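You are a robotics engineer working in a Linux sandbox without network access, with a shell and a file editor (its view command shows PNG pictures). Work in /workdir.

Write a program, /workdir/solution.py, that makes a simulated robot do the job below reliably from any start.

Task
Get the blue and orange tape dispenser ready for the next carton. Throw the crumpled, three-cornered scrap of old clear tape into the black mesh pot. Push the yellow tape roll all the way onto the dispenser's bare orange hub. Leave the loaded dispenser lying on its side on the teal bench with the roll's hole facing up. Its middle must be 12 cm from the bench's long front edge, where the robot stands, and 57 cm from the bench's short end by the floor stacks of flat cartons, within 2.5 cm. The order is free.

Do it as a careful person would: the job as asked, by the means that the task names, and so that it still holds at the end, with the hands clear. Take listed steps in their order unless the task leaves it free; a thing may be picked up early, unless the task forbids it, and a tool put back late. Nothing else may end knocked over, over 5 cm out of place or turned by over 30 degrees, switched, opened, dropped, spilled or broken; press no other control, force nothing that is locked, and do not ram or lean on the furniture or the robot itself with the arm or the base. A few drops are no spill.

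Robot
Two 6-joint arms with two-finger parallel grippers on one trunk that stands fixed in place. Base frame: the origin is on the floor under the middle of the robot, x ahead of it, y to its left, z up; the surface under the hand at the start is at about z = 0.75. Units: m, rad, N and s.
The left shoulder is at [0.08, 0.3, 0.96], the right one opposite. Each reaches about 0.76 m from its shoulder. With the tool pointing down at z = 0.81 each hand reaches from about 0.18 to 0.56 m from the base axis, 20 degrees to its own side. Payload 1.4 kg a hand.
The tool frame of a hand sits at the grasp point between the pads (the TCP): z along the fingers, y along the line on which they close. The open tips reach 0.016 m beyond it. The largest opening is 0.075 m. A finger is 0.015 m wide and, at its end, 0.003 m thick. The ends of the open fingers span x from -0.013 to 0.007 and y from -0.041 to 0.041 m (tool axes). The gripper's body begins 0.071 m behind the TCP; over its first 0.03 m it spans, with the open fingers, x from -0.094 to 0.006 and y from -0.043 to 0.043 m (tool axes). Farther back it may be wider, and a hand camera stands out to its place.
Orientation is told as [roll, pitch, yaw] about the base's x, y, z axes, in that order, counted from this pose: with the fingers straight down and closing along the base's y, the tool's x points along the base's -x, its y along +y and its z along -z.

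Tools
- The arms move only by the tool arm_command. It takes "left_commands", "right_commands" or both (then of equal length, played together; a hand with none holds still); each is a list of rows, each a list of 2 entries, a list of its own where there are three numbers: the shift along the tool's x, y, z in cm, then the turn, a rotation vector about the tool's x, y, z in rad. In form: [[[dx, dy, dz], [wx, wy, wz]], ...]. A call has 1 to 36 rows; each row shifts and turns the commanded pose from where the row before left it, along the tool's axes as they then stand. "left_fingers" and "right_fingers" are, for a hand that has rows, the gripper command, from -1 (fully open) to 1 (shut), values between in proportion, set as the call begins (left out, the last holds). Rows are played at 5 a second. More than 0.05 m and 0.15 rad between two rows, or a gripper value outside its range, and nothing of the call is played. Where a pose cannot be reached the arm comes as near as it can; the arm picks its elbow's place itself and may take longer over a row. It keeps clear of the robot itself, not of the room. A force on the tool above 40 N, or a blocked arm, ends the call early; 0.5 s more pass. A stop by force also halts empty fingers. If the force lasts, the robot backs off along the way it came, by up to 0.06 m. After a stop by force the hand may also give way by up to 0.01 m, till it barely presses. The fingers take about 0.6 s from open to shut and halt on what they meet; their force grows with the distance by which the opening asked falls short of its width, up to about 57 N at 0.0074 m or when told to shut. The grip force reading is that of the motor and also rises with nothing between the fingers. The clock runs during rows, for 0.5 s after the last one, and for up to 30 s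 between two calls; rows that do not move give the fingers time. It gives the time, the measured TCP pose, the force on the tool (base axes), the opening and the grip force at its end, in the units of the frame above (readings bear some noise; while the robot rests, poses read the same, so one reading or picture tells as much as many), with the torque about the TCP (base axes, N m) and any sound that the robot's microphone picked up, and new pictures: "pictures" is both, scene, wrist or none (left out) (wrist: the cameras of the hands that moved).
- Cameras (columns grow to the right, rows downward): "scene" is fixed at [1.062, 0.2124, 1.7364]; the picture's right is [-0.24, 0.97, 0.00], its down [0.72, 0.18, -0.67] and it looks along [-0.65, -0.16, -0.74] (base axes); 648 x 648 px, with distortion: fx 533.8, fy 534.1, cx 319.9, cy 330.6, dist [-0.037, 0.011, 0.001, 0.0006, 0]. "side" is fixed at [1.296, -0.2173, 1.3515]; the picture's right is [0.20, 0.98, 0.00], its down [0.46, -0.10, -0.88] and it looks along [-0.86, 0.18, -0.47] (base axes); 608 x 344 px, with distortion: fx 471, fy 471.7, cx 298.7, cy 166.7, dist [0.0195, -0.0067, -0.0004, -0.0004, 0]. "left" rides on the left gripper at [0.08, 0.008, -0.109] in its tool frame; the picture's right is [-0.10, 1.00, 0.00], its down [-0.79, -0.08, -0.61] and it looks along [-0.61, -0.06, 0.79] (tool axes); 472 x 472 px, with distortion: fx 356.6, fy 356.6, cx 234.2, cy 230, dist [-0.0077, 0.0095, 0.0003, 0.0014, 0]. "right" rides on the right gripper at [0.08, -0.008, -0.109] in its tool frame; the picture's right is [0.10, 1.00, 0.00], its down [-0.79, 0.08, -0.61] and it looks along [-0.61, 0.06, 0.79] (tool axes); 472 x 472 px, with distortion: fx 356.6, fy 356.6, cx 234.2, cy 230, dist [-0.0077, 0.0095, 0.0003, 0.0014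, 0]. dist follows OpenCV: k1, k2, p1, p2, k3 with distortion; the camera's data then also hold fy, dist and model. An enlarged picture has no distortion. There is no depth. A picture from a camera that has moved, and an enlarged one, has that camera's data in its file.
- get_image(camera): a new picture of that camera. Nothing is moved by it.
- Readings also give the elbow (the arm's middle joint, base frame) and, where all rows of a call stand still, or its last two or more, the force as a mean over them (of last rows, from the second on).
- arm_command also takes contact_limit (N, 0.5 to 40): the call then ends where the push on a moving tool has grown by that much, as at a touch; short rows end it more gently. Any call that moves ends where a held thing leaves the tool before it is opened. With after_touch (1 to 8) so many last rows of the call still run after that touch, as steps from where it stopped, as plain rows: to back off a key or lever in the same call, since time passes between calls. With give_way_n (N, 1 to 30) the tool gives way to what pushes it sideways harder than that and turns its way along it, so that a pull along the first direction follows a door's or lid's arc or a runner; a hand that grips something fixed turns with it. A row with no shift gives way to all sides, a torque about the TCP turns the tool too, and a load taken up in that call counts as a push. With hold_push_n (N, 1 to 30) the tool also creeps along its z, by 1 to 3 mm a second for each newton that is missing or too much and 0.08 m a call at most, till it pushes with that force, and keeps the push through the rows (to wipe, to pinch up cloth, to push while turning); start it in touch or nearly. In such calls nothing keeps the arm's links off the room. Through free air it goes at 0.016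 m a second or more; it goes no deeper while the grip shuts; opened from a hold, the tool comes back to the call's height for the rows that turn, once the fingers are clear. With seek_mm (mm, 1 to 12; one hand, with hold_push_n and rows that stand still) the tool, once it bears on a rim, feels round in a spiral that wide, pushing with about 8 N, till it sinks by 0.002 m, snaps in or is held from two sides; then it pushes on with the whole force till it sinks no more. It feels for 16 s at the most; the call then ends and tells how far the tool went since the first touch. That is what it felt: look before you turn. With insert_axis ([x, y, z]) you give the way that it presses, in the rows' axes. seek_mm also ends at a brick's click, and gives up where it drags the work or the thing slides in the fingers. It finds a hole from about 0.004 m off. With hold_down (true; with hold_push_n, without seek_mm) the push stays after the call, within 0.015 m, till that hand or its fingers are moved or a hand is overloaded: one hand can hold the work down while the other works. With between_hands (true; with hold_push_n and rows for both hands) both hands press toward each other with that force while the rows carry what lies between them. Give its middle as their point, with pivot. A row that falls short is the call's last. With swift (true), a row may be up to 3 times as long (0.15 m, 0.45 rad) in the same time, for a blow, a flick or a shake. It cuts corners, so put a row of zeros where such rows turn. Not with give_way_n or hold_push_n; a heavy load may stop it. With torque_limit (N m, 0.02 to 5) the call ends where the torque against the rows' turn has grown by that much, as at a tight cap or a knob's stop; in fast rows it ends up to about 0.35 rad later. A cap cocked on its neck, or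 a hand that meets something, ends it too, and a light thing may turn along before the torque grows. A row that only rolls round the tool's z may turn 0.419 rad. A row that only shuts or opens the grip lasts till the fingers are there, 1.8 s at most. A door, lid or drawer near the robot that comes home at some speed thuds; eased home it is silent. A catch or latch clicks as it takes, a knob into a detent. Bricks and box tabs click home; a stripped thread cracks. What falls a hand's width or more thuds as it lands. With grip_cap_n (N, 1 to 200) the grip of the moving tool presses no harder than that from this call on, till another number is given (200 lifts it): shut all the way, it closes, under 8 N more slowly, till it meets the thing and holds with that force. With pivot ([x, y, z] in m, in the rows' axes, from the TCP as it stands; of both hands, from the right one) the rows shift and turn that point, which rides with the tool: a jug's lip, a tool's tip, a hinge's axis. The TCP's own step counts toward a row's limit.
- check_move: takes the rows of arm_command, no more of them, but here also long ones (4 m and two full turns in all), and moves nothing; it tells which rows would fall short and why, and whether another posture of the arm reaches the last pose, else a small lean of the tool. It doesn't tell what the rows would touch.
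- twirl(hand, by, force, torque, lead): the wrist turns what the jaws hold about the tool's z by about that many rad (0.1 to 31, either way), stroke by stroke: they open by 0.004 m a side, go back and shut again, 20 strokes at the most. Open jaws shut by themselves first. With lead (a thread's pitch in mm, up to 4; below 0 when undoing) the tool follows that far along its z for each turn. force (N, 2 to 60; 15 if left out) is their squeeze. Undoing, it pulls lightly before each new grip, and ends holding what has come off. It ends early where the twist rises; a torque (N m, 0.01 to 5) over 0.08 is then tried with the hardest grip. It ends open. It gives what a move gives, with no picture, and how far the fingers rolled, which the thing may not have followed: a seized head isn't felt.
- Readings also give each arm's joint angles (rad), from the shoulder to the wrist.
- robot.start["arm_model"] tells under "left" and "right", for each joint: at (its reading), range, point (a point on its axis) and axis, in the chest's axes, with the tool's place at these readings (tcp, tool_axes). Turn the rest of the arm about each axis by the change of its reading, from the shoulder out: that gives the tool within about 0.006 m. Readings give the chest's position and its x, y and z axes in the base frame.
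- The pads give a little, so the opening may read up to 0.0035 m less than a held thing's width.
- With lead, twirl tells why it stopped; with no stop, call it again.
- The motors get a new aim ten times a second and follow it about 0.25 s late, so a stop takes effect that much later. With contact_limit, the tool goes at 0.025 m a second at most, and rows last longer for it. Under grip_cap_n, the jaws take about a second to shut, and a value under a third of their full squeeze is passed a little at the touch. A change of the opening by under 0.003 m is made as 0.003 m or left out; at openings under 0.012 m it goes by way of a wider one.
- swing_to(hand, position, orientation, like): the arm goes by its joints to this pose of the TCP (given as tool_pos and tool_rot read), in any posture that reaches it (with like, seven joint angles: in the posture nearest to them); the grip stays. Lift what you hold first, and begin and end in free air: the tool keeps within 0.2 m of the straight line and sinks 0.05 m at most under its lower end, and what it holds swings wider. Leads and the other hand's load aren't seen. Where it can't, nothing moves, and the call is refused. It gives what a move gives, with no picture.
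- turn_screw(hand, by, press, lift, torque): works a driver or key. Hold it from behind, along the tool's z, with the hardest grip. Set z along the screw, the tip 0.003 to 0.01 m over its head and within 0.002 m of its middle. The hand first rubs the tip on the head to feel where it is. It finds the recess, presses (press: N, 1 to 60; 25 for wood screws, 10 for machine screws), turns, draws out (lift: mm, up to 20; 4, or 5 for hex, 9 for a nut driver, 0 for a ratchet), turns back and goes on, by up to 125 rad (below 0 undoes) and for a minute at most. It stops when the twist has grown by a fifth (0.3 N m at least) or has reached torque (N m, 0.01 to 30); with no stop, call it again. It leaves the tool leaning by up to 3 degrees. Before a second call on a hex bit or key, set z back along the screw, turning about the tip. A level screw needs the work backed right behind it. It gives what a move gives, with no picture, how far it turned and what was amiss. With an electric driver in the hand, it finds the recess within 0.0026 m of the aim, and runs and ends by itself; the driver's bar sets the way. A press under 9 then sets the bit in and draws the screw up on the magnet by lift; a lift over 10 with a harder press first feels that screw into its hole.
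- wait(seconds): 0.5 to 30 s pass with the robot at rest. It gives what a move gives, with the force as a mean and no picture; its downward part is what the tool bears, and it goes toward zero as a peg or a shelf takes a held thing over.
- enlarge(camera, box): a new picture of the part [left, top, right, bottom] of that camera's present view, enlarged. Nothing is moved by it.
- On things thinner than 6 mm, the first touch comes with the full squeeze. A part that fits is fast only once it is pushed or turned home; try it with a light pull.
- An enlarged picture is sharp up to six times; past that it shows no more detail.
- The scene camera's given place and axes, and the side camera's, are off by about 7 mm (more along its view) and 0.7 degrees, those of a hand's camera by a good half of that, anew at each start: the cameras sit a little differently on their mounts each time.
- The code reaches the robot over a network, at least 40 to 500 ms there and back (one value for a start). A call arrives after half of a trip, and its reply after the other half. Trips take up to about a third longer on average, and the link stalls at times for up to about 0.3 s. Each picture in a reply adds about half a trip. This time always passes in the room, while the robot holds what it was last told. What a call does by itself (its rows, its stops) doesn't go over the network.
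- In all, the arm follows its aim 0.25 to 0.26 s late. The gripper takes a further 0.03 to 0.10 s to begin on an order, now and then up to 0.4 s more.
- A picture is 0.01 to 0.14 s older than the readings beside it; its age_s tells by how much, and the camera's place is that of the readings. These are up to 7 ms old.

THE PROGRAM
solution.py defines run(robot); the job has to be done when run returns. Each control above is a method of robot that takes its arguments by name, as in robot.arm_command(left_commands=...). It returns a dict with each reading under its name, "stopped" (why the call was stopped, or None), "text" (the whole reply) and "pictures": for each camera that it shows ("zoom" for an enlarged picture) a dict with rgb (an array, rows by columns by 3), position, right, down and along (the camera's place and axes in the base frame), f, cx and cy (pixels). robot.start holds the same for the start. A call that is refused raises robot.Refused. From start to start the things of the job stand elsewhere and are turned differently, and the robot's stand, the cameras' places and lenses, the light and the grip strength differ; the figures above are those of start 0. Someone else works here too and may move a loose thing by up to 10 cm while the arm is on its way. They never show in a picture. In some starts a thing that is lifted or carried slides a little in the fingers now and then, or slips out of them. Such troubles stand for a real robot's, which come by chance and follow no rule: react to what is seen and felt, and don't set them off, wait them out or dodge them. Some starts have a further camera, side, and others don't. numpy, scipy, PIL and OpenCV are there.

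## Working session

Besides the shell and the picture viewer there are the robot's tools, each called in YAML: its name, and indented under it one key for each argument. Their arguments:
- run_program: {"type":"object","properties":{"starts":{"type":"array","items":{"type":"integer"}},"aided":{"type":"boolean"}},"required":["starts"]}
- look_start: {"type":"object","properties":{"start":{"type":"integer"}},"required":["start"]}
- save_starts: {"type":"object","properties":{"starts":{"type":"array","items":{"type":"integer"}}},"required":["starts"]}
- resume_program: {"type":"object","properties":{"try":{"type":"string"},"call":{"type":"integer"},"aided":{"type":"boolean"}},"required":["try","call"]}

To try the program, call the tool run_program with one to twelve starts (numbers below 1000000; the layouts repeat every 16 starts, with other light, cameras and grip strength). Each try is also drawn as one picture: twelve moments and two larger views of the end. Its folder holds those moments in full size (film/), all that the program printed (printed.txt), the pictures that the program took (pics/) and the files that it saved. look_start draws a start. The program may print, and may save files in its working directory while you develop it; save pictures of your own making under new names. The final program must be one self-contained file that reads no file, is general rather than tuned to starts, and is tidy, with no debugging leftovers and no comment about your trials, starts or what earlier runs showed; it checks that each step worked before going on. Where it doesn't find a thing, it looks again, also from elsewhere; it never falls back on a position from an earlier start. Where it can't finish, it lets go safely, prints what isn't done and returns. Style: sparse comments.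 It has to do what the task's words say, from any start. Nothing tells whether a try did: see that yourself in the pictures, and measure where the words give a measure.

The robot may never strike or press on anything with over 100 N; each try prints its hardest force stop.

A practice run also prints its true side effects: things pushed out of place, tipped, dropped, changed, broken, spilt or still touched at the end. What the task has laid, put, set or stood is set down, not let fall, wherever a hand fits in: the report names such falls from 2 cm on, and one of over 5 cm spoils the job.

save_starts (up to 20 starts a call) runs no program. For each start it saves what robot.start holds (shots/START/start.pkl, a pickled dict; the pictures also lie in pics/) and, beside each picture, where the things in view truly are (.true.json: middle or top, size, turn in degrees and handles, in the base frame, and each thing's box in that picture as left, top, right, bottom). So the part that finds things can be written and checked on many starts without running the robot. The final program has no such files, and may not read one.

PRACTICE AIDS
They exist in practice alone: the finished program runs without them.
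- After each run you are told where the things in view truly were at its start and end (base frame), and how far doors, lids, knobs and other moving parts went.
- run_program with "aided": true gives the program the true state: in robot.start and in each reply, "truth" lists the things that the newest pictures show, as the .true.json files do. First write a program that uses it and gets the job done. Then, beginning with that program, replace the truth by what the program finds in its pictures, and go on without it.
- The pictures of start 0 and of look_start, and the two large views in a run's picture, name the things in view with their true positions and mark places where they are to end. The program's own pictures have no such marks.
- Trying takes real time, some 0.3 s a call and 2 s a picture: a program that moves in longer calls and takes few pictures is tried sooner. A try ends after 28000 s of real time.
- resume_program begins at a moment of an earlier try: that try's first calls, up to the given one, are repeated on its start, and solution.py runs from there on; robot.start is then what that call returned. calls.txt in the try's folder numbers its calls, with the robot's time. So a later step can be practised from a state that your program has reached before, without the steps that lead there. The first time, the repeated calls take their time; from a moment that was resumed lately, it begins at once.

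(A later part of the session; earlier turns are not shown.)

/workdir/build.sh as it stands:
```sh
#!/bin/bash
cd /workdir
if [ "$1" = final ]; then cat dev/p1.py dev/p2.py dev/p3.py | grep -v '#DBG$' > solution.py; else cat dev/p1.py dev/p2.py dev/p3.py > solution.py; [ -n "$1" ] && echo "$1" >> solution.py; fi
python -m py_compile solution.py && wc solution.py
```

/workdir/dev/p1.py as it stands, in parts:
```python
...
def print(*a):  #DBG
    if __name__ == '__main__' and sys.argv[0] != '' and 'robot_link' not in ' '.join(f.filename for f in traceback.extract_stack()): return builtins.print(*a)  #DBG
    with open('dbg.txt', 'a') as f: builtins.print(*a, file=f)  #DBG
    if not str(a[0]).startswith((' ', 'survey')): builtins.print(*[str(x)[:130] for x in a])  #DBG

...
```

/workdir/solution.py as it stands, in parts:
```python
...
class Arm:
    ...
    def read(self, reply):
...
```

run_program:
  starts: [227,219,213,215]

```text
start 227: the program ran to its end; ended at 163 s after 66 calls; force stops 0; side effects: none; picture: runs/027_start227/film.png
truly, at the start (base frame, m): crumpled tape scrap middle [0.406, -0.015, 0.755], turned 144.0 degrees; pen pot top [0.519, -0.251, 0.754], turned 152.0 degrees; tape hub middle [0.561, 0.072, 0.773], turned to -0.1 degrees (shut 0.0, open 360.0); tape dispenser middle [0.572, 0.047, 0.78], turned 118.0 degrees; teal bench mat top [0.48, 0.12, 0.75], turned -90.0 degrees; pen pot middle [0.519, -0.251, 0.799], turned 152.0 degrees; new tape roll middle [0.5, 0.2, 0.774], turned -90.0 degrees; marker pen middle [0.55, 0.45, 0.759], turned -90.0 degrees; sleeve offcut middle [0.655, -0.36, 0.751], turned -90.0 degrees; tape brake middle [0.52, 0.05, 0.78], turned to -0.0 degrees (shut 0.0, open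 7.0); sleeve offcut middle [0.68, -0.289, 0.747], turned -90.0 degrees; sleeve offcut middle [0.682, -0.298, 0.75], turned -89.0 degrees; sleeve offcut middle [0.685, -0.246, 0.747], turned -90.0 degrees; sleeve offcut middle [0.699, -0.345, 0.747], turned -90.0 degrees; sleeve offcut middle [0.721, -0.244, 0.747], turned -90.0 degrees; pressure roller middle [0.627, 0.019, 0.78], turned to 0.0 degrees (shut 0.0, open 360.0)
truly, at the end (base frame, m): crumpled tape scrap middle [0.518, -0.252, 0.78], turned 92.0 degrees; pen pot top [0.519, -0.251, 0.754], turned 152.0 degrees; tape hub middle [0.405, 0.085, 0.773], turned to 4.8 degrees (shut 0.0, open 360.0); tape dispenser middle [0.418, 0.061, 0.78], turned 123.0 degrees; teal bench mat top [0.48, 0.12, 0.75], turned -90.0 degrees; marker pen middle [0.55, 0.45, 0.759], turned -90.0 degrees; pen pot middle [0.519, -0.251, 0.799], turned 152.0 degrees
truly, parts that move: tape hub turns from 0 (shut) to 360 (open) degrees: -0.1 at the start, -0.1 to 4.9 on the way, 4.8 at the end; tape brake turns from 0 (shut) to 7 (open) degrees: -0 at the start, -0 to -0 on the way, -0 at the end; pressure roller turns from 0 (shut) to 360 (open) degrees: 0 at the start, -0.7 to 0 on the way, -0.7 at the end
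STEP bin_scrap
STEP place_dispenser
STEP load_roll
Done.

start 219: the program ran to its end; ended at 178 s after 78 calls; force stops 0; side effects: none; picture: runs/027_start219/film.png
truly, at the start (base frame, m): crumpled tape scrap middle [0.439, -0.148, 0.755], turned 91.0 degrees; pen pot top [0.461, -0.241, 0.754], turned 83.0 degrees; tape hub middle [0.488, 0.002, 0.773], turned to -0.1 degrees (shut 0.0, open 360.0); tape dispenser middle [0.499, -0.023, 0.78], turned 118.0 degrees; teal bench mat top [0.48, 0.07, 0.75], turned -90.0 degrees; pen pot middle [0.461, -0.241, 0.799], turned 83.0 degrees; new tape roll middle [0.5, 0.15, 0.774], turned -90.0 degrees; marker pen middle [0.55, 0.4, 0.759], turned -90.0 degrees; tape brake middle [0.447, -0.02, 0.78], turned to -0.0 degrees (shut 0.0, open 7.0); sleeve offcut middle [0.655, -0.41, 0.751], turned -90.0 degrees; pressure roller middle [0.554, -0.051, 0.78], turned to 0.0 degrees (shut 0.0, open 360.0); sleeve offcut middle [0.68, -0.339, 0.747], turned -90.0 degrees; sleeve offcut middle [0.682, -0.348, 0.75], turned -89.0 degrees; sleeve offcut middle [0.685, -0.296, 0.747], turned -90.0 degrees; sleeve offcut middle [0.699, -0.395, 0.747], turned -90.0 degrees; sleeve snippet middle [0.658, 0.486, 0.751], turned -90.0 degrees
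truly, at the end (base frame, m): crumpled tape scrap middle [0.461, -0.245, 0.771], turned 175.0 degrees; pen pot top [0.461, -0.241, 0.754], turned 83.0 degrees; tape hub middle [0.401, 0.028, 0.773], turned to 10.8 degrees (shut 0.0, open 360.0); tape dispenser middle [0.412, 0.003, 0.78], turned 118.0 degrees; teal bench mat top [0.48, 0.07, 0.75], turned -90.0 degrees; pen pot middle [0.461, -0.241, 0.799], turned 83.0 degrees; marker pen middle [0.55, 0.4, 0.759], turned -90.0 degrees
truly, parts that move: tape hub turns from 0 (shut) to 360 (open) degrees: -0.1 at the start, -0.1 to 11 on the way, 10.8 at the end; tape brake turns from 0 (shut) to 7 (open) degrees: -0 at the start, -0 to -0 on the way, -0 at the end; pressure roller turns from 0 (shut) to 360 (open) degrees: 0 at the start, 0 to 0.1 on the way, -0 at the end
STEP bin_scrap
STEP place_dispenser
STEP load_roll
STEP place_dispenser
Done.

start 213: the program ran to its end; ended at 200 s after 78 calls; force stops 0; side effects: none; picture: runs/027_start213/film.png
truly, at the start (base frame, m): crumpled tape scrap middle [0.243, -0.209, 0.755], turned -67.0 degrees; pen pot top [0.374, -0.239, 0.754], turned 117.0 degrees; tape hub middle [0.491, 0.065, 0.773], turned to -0.0 degrees (shut 0.0, open 360.0); tape dispenser middle [0.503, 0.041, 0.78], turned 120.0 degrees; teal bench mat top [0.38, 0.12, 0.75], turned -90.0 degrees; pen pot middle [0.374, -0.239, 0.799], turned 117.0 degrees; new tape roll middle [0.4, 0.2, 0.774], turned -90.0 degrees; marker pen middle [0.45, 0.45, 0.759], turned -90.0 degrees; sleeve offcut middle [0.555, -0.36, 0.751], turned -90.0 degrees; sleeve offcut middle [0.582, -0.298, 0.75], turned -89.0 degrees; sleeve offcut middle [0.58, -0.289, 0.747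], turned -90.0 degrees; sleeve offcut middle [0.585, -0.246, 0.747], turned -90.0 degrees; sleeve offcut middle [0.599, -0.345, 0.747], turned -90.0 degrees; sleeve offcut middle [0.621, -0.244, 0.747], turned -90.0 degrees; tape brake middle [0.452, 0.041, 0.78], turned to -0.0 degrees (shut 0.0, open 7.0); sleeve snippet middle [0.558, 0.536, 0.751], turned -90.0 degrees
truly, at the end (base frame, m): crumpled tape scrap middle [0.374, -0.244, 0.773], turned -60.0 degrees; pen pot top [0.374, -0.239, 0.754], turned 117.0 degrees; tape hub middle [0.304, 0.065, 0.773], turned to 6.2 degrees (shut 0.0, open 360.0); tape dispenser middle [0.317, 0.041, 0.78], turned 123.0 degrees; teal bench mat top [0.38, 0.12, 0.75], turned -90.0 degrees; marker pen middle [0.45, 0.45, 0.759], turned -90.0 degrees; pen pot middle [0.374, -0.239, 0.799], turned 117.0 degrees; sleeve snippet middle [0.558, 0.536, 0.751], turned -90.0 degrees; sleeve offcut middle [0.555, -0.36, 0.751], turned -90.0 degrees; sleeve offcut middle [0.599, -0.345, 0.747], turned -90.0 degrees; sleeve offcut middle [0.582, -0.298, 0.75], turned -89.0 degrees; sleeve offcut middle [0.58, -0.289, 0.747], turned -90.0 degrees
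truly, parts that move: tape hub turns from 0 (shut) to 360 (open) degrees: -0 at the start, -0 to 9.4 on the way, 6.2 at the end; tape brake turns from 0 (shut) to 7 (open) degrees: -0 at the start, -0 to -0 on the way, -0 at the end; pressure roller turns from 0 (shut) to 360 (open) degrees: 0 at the start, -0.3 to 0 on the way, -0.3 at the end
STEP bin_scrap
STEP place_dispenser
STEP place_dispenser
STEP load_roll
Done.

start 215: the program ran to its end; ended at 166 s after 68 calls; force stops 0; side effects: none; picture: runs/027_start215/film.png
truly, at the start (base frame, m): crumpled tape scrap middle [0.368, -0.253, 0.755], turned 127.0 degrees; pen pot top [0.51, -0.286, 0.754], turned -6.0 degrees; tape hub middle [0.46, -0.029, 0.773], turned to -0.1 degrees (shut 0.0, open 360.0); tape dispenser middle [0.471, -0.054, 0.78], turned 118.0 degrees; teal bench mat top [0.43, 0.02, 0.75], turned -90.0 degrees; pen pot middle [0.51, -0.286, 0.799], turned -6.0 degrees; marker pen middle [0.5, 0.35, 0.759], turned -90.0 degrees; new tape roll middle [0.45, 0.1, 0.774], turned -90.0 degrees; tape brake middle [0.419, -0.051, 0.78], turned to -0.0 degrees (shut 0.0, open 7.0); pressure roller middle [0.526, -0.082, 0.78], turned to 0.0 degrees (shut 0.0, open 360.0); sleeve offcut middle [0.635, -0.346, 0.747], turned -90.0 degrees; sleeve offcut middle [0.63, -0.389, 0.747], turned -90.0 degrees; sleeve snippet middle [0.608, 0.436, 0.751], turned -90.0 degrees; sleeve offcut middle [0.632, -0.398, 0.75], turned -89.0 degrees; sleeve offcut middle [0.605, -0.46, 0.751], turned -90.0 degrees; sleeve offcut middle [0.671, -0.344, 0.747], turned -90.0 degrees
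truly, at the end (base frame, m): crumpled tape scrap middle [0.515, -0.287, 0.772], turned -116.0 degrees; pen pot top [0.51, -0.286, 0.754], turned -6.0 degrees; tape hub middle [0.357, -0.015, 0.773], turned to -0.8 degrees (shut 0.0, open 360.0); tape dispenser middle [0.367, -0.04, 0.78], turned 116.0 degrees; teal bench mat top [0.43, 0.02, 0.75], turned -90.0 degrees; marker pen middle [0.5, 0.35, 0.759], turned -90.0 degrees; pen pot middle [0.51, -0.286, 0.799], turned -6.0 degrees; sleeve offcut middle [0.605, -0.46, 0.751], turned -90.0 degrees; sleeve snippet middle [0.608, 0.436, 0.751], turned -90.0 degrees
truly, parts that move: tape hub turns from 0 (shut) to 360 (open) degrees: -0.1 at the start, -0.8 to 1.4 on the way, -0.8 at the end; tape brake turns from 0 (shut) to 7 (open) degrees: -0 at the start, -0 to -0 on the way, -0 at the end; pressure roller turns from 0 (shut) to 360 (open) degrees: 0 at the start, -0.2 to 0 on the way, -0.2 at the end
STEP bin_scrap
STEP place_dispenser
STEP load_roll
Done.
```

```bash
cd /workdir; grep " seat " runs/027*/dbg.txt; ./build.sh final; awk 'length>120 {print FNR": "length}' solution.py; grep -n "ONLY\|NO_END\|LOG\|DBG\|pickle\|traceback\|builtins\|open(\|truth" solution.py; python - <<'E'
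import ast,builtins,collections,re
src=open('/workdir/solution.py').read(); t=ast.parse(src)
names=collections.Counter(re.findall(r'[A-Za-z_]\w*',src))
defs=[n.name for n in ast.walk(t) if isinstance(n,(ast.FunctionDef,ast.ClassDef))]
stores={n.id for n in ast.walk(t) if isinstance(n,ast.Name) and isinstance(n.ctx,ast.Store)}
args={a.arg for n in ast.walk(t) if isinstance(n,ast.arguments) for a in n.args+n.kwonlyargs+[x for x in (n.vararg,n.kwarg) if x]}
imps={(a.asname or a.name) for n in ast.walk(t) if isinstance(n,(ast.Import,ast.ImportFrom)) for a in n.names}
exc={n.name for n in ast.walk(t) if isinstance(n,ast.ExceptHandler)}
loads={n.id for n in ast.walk(t) if isinstance(n,ast.Name) and isinstance(n.ctx,ast.Load)}
print('used once',[d for d in [*defs,*stores,*imps] if names[d]==1])
print('undefined',loads-stores-args-imps-exc-set(defs)-set(dir(builtins)))
for f in ast.walk(t):
    if isinstance(f,ast.FunctionDef):
        st={n.id for n in ast.walk(f) if isinstance(n,ast.Name) and isinstance(n.ctx,ast.Store)}|{a.arg for a in f.args.args}
        ld={n.id for n in ast.walk(f) if isinstance(n,ast.Name) and isinstance(n.ctx,ast.Load)}
        if st-ld-{'_','self'}: print('unused in',f.name,st-ld-{'_','self'})
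attrs=collections.Counter(n.attr for n in ast.walk(t) if isinstance(n,ast.Attribute) and isinstance(n.ctx,ast.Load))
print('attrs never read',{n.attr for n in ast.walk(t) if isinstance(n,ast.Attribute) and isinstance(n.ctx,ast.Store)}-set(attrs))
E
grep -n "#" solution.py | cut -c1-150
```

```text
runs/027_start213/dbg.txt:     seat 11.2 0.62 0.4 22 snap
runs/027_start215/dbg.txt:     seat 11.5 0.63 0.4 22 snap
runs/027_start219/dbg.txt:     seat 11.5 0.64 0.4 22 snap
runs/027_start227/dbg.txt:     seat 11.4 0.7 0.5 22 snap
 1420  8915 67763 solution.py
used once ['run']
undefined set()
attrs never read set()
19:BEAM = np.array([0.17, 0.86])    # front and top of the beam that carries the arms
22:END_MARGIN = 0.01    # the bench ends between the last teal and the edge of the steel plate that stands out past it
24:# Circles of a round thing: radius, height over its top, channel, +1 if brighter inside, which arc shows.
31:SEATED = 0.0113    # of the roll's top over the hub's, once it has snapped home
34:# The scrap's outline, its point along x.
38:# The dispenser in its own axes, from the top of the hub: blue tops, bare places beside them, footprint discs.
51:# A fingertip's outline as the hand's camera sees it, in the tool's axes, from its inner face.
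54:# A pinch on a ring's wall: its mean radius, the opening before, how deep the tips go, the weight borne.
78:# Geometry
171:# Seeing
532:# Moving
537:    PLAY = np.array([3.0, 11.0, 7.0, 5.5, 4.0, 4.0]) * 1e-3     # rad lost to friction
538:    GIVE = 1 / np.array([80.0, 80.0, 80.0, 10.0, 10.0, 10.0])   # rad per N m
551:        self.offset = np.zeros(6)         # of the joints from their readings
552:        self.lag = np.zeros(6)            # by how much the joints trail their command
553:        self.load = (0.0, np.zeros(3))    # the weight borne, and where in the tool's axes
554:        self.mount = np.zeros(3)          # of the camera from its given place
556:        self.adrift = False               # whether the commanded pose is known only roughly
558:        self.shunned = []                 # poses at which a step went wrong
762:# The job
820:        self.rest = None    # where the thing in hand is to be put down if a step fails
822:    # Looking
995:    # Taking and letting go
1071:    # The scrap
1108:        # A lean that lifts the fingers' edge on the scrap's wide side spoils the grip.
1160:    # The dispenser
1202:        # The frame swings freely round the hub, so its heavy side is carried lowest.
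1211:    # The roll
1288:        # The fingertips stay over the hub's rim, as one could wedge between hub and roll.
1365:    # The whole
```

```bash
cd /workdir; sed -n '/^    def load_roll/,$p' solution.py
```

```text
    def load_roll(self):
        scene, posts = self.scene, self.posts('roll')
        roll, bare = scene.roll, scene.bare_side

        def over_hub(shift, R, side):
            return self.pinch_poses(ON_ROLL, scene.hub + shift, UP, R, side)[2]

        def further(arm, R, side, R_hub):
            aim = self.beyond(R_hub, [0, -side * ON_ROLL.radius, 0]) + (HOVER + ROLL_HEIGHT) * UP
            at_hub = [over_hub(shift, R_hub, side) for shift in (aim, 0.08 * UP, 0.015 * UP)]
            return max(arm.strain(self.pinch_poses(ON_ROLL, roll.c, UP, R, side), ON_ROLL.opening, posts),
                       arm.strain(at_hub, ON_ROLL.opening, self.posts('roll dispenser')))

        arm, R, side, R_hub = cheapest('the roll', further, [
            (0.5 * (arm is self.right) + 2.5 * lean + 0.5 * abs(aside - 0.25) + 0.7 * abs(spin),
             (arm, self.pinch_axes(bare + aside + spin, side, lean), side, self.pinch_axes(bare + aside, side, lean)))
            for arm, side, aside, spin, lean in product(
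                self.arms, (1, -1), np.arange(-0.75, 0.8, 0.25), either_way(0.5, 1, 1.6), (0, 0.15, 0.3, 0.45))])

        arm.travel(*over_hub(0.07 * UP, R_hub, side), opening=ON_ROLL.opening, look=True)
        hub = self.sight(arm, HUB, scene.hub).c
        lay, held = self.pinch(arm, ON_ROLL, roll.c, UP, R, side)
        home, hover = lay.bottom, hub[2] + HOVER

        def put_back():
            here = arm.p + arm.R @ (held[0] - ROLL_HEIGHT * held[1])
            if norm((here - home) * FLAT) > 0.02:
                arm.move(ring_pose(held, arm.R, at_height(here, hover)), ring_pose(held, R, at_height(home, hover)),
                         speed=0.1)
            arm.move(ring_pose(held, R, home), speed=0.05)

        self.rest = put_back
        arm.move((arm.p + (hover - home[2]) * UP, R), speed=0.08, look=True)
        self.in_hand(arm, ROLL, held)
        for _ in range(4):
            hub = self.aim_roll(arm, held, R_hub, hub)
            if self.thread_roll(arm, held, R_hub, hub, heading(bare - 0.2)):
                break
            arm.move(ring_pose(held, R_hub, at_height(hub, hover)), speed=0.05)
        else:
            raise Retry('the roll did not go onto the hub')

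        # The fingertips stay over the hub's rim, as one could wedge between hub and roll.
        arm.unload()
        room = min(arm.p + hand_points(arm.opening) @ arm.R.T, key=lambda point: point[2])[2] - hub[2] - 0.004
        arm.move((arm.p - np.clip(room, 0, 0.02) * UP, arm.R), speed=0.035)
        self.release(arm, ROLL, held, 0.032)
        scene.hub, scene.loaded, roll.c = hub, True, hub + (SEATED + 0.005) * UP
        self.press_roll(arm)

    @staticmethod
    def beyond(R, middle):
        """The shift from the hub at which the camera sees the hub's rim past the roll."""
        return 0.04 * unit(R @ (middle - CAMERA) * FLAT)

    def aim_roll(self, arm, held, R, hub):
        """Finds the hub and the roll in one picture."""
        arm.move(ring_pose(held, R, hub + self.beyond(R, held[0]) + HOVER * UP), speed=0.1, look=True)
        roll, view = self.in_hand(arm, ROLL, held), arm.view()
        rims = [Ring(view, HUB, hub + d, slack=0.007, free=3, hidden=roll.hides)
                for d in (0, *round_about(0, 0.009, 4))]
        rim = max(rims, key=lambda rim: rim.seen)
        if rim.seen < 0.2 or abs(rim.c[2] - hub[2]) > 0.008:
            raise Retry('the hub is not where it was seen')
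        return rim.c

    def thread_roll(self, arm, held, R, hub, out):
        """Hooks the tilted roll over the hub from its bare side, slides it home and rights it."""
        def pose(height, aside, tilt):
            return ring_pose(held, R, hub + height * UP + aside * out, unit(UP + np.tan(np.radians(tilt)) * out))

        arm.move(pose(HOVER, 0.006, 0), pose(0.014, 0.006, 10), speed=0.06, look=True)
        low = np.clip(hub[2] + 0.015 - self.in_hand(arm, ROLL, held).bottom[2], -0.003, 0.005)
        arm.move(pose(low, 0.006, 10), pose(low, -0.0065, 10),
                 pose(low - 0.006, -0.004, 3), pose(low - 0.017, -0.001, 0), speed=0.025, look=True)
        roll = self.in_hand(arm, ROLL, held)
        return roll.bottom[2] < hub[2] - 0.008 and slant(roll.n) < 6

    def press_roll(self, near=None):
        """Pushes the roll with two fingertips till it snaps home; if nothing is heard, its height tells."""
        scene, posts = self.scene, self.posts('dispenser')
        top = scene.roll.c

        def poses(c, R, out):
            tips = c + 0.022 * out - R @ [0.003, 0, TIP]
            return [(c - R @ [0.025, 0, 0.085], R), (tips + 0.012 * UP, R), (tips - 0.003 * UP, R)]

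        def further(arm, R, out):
            return arm.strain(poses(top, R, out), PRESS_OPENING, posts)

        arm, R, out = cheapest('the roll on its hub', further, [
            (3 * (arm is not (near or self.left)) + 2 * lean + abs(aside),
             (arm, tool_axes(scene.bare_side + aside + flip, lean), heading(scene.bare_side + aside)))
            for arm, flip, aside, lean in product(self.arms, (0, np.pi), np.arange(-1.5, 1.6, 0.3), (0, 0.2, 0.4))])
        if near and arm is not near:
            near.park()
        arm.travel(*poses(top, R, out)[0], opening=PRESS_OPENING, look=True)
        roll = self.sight(arm, ROLL, top)
        if not on_hub(arm.view(), roll):
            raise Retry('the roll is not on the hub')
        arm.heard_snap = False
        for force in (22, 28, 34):
            look, over, touch = poses(roll.c, R, out)
            arm.move(over, speed=0.1)
            with carrying_on():
                arm.move(touch, speed=0.03)
                arm.push(-force * UP, rows=14)
                arm.push(0 * UP)
            self.seated = arm.heard_snap
            arm.move(over, look, speed=0.1, look=True)
            roll = self.sight(arm, ROLL, roll.c)
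            rim = Ring(arm.view(), HUB_IN_BORE, roll.c - SEATED * roll.n, roll.n, free=3, hidden=roll.hides)
            proud = (roll.c - rim.c) @ roll.n - SEATED if rim.seen > 0.2 else np.inf
            if arm.heard_snap:
                return
        self.seated = proud < 0.0007
        if not self.seated:
            raise Retry('the roll is not fully home')

    # The whole

    def undone(self, within=0.025):
        """What is left to do, each with the step that can do it as things lie, or None."""
        scene, left = self.scene, []
        found = scene.hub is not None
        if scene.roll_astray:
            left.append(('the roll has fallen', self.lay_roll))
        if not self.binned:
            left.append(('the scrap is not seen in the pot', scene.scrap and scene.pot is not None and self.bin_scrap))
        if not found or norm((scene.middle - self.goal) * FLAT) > within:
            ready = found and not scene.roll_astray and (self.seated or not scene.loaded)
            left.append(('the dispenser is not on its place', ready and self.place_dispenser))
        if not self.seated:
            ready = found and scene.roll and not scene.roll_astray
            step = self.press_roll if scene.loaded else self.load_roll
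            left.append(('the roll is not home on the hub', ready and step))
        return left

    def attempt(self, what, step):
        """Tries a step; tells whether it could be begun."""
        if not step or self.tries[what] >= 7:
            return False
        try:
            step()
        except (Retry, self.robot.Refused) as trouble:
            print(trouble)
            if isinstance(trouble, NoWay) and all(arm.parked for arm in self.arms):
                return False
            for arm in self.arms:
                arm.shunned.append((arm.p, arm.R))
        self.tries[what] += 1
        self.let_go()
        return True

    def work(self):
        self.park()
        self.level_eyes()
        self.find_goal()
        self.survey()
        self.calibrate()
        idle = 0
        while idle < 2 and (left := self.undone(within=0.013 if self.scene.loaded else 0.01)):
            idle += not any(self.attempt(what, step) for what, step in left)
            self.survey()


def run(robot):
    job = Job(robot)
    for action in (job.work, job.let_go, job.park):
        try:
            action()
        except Exception as trouble:
            print(f'{action.__name__} was broken off: {trouble!r}')
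    left = [what for what, _ in job.undone()]
    print('Not done: ' + '; '.join(left) if left else 'Done.')
```

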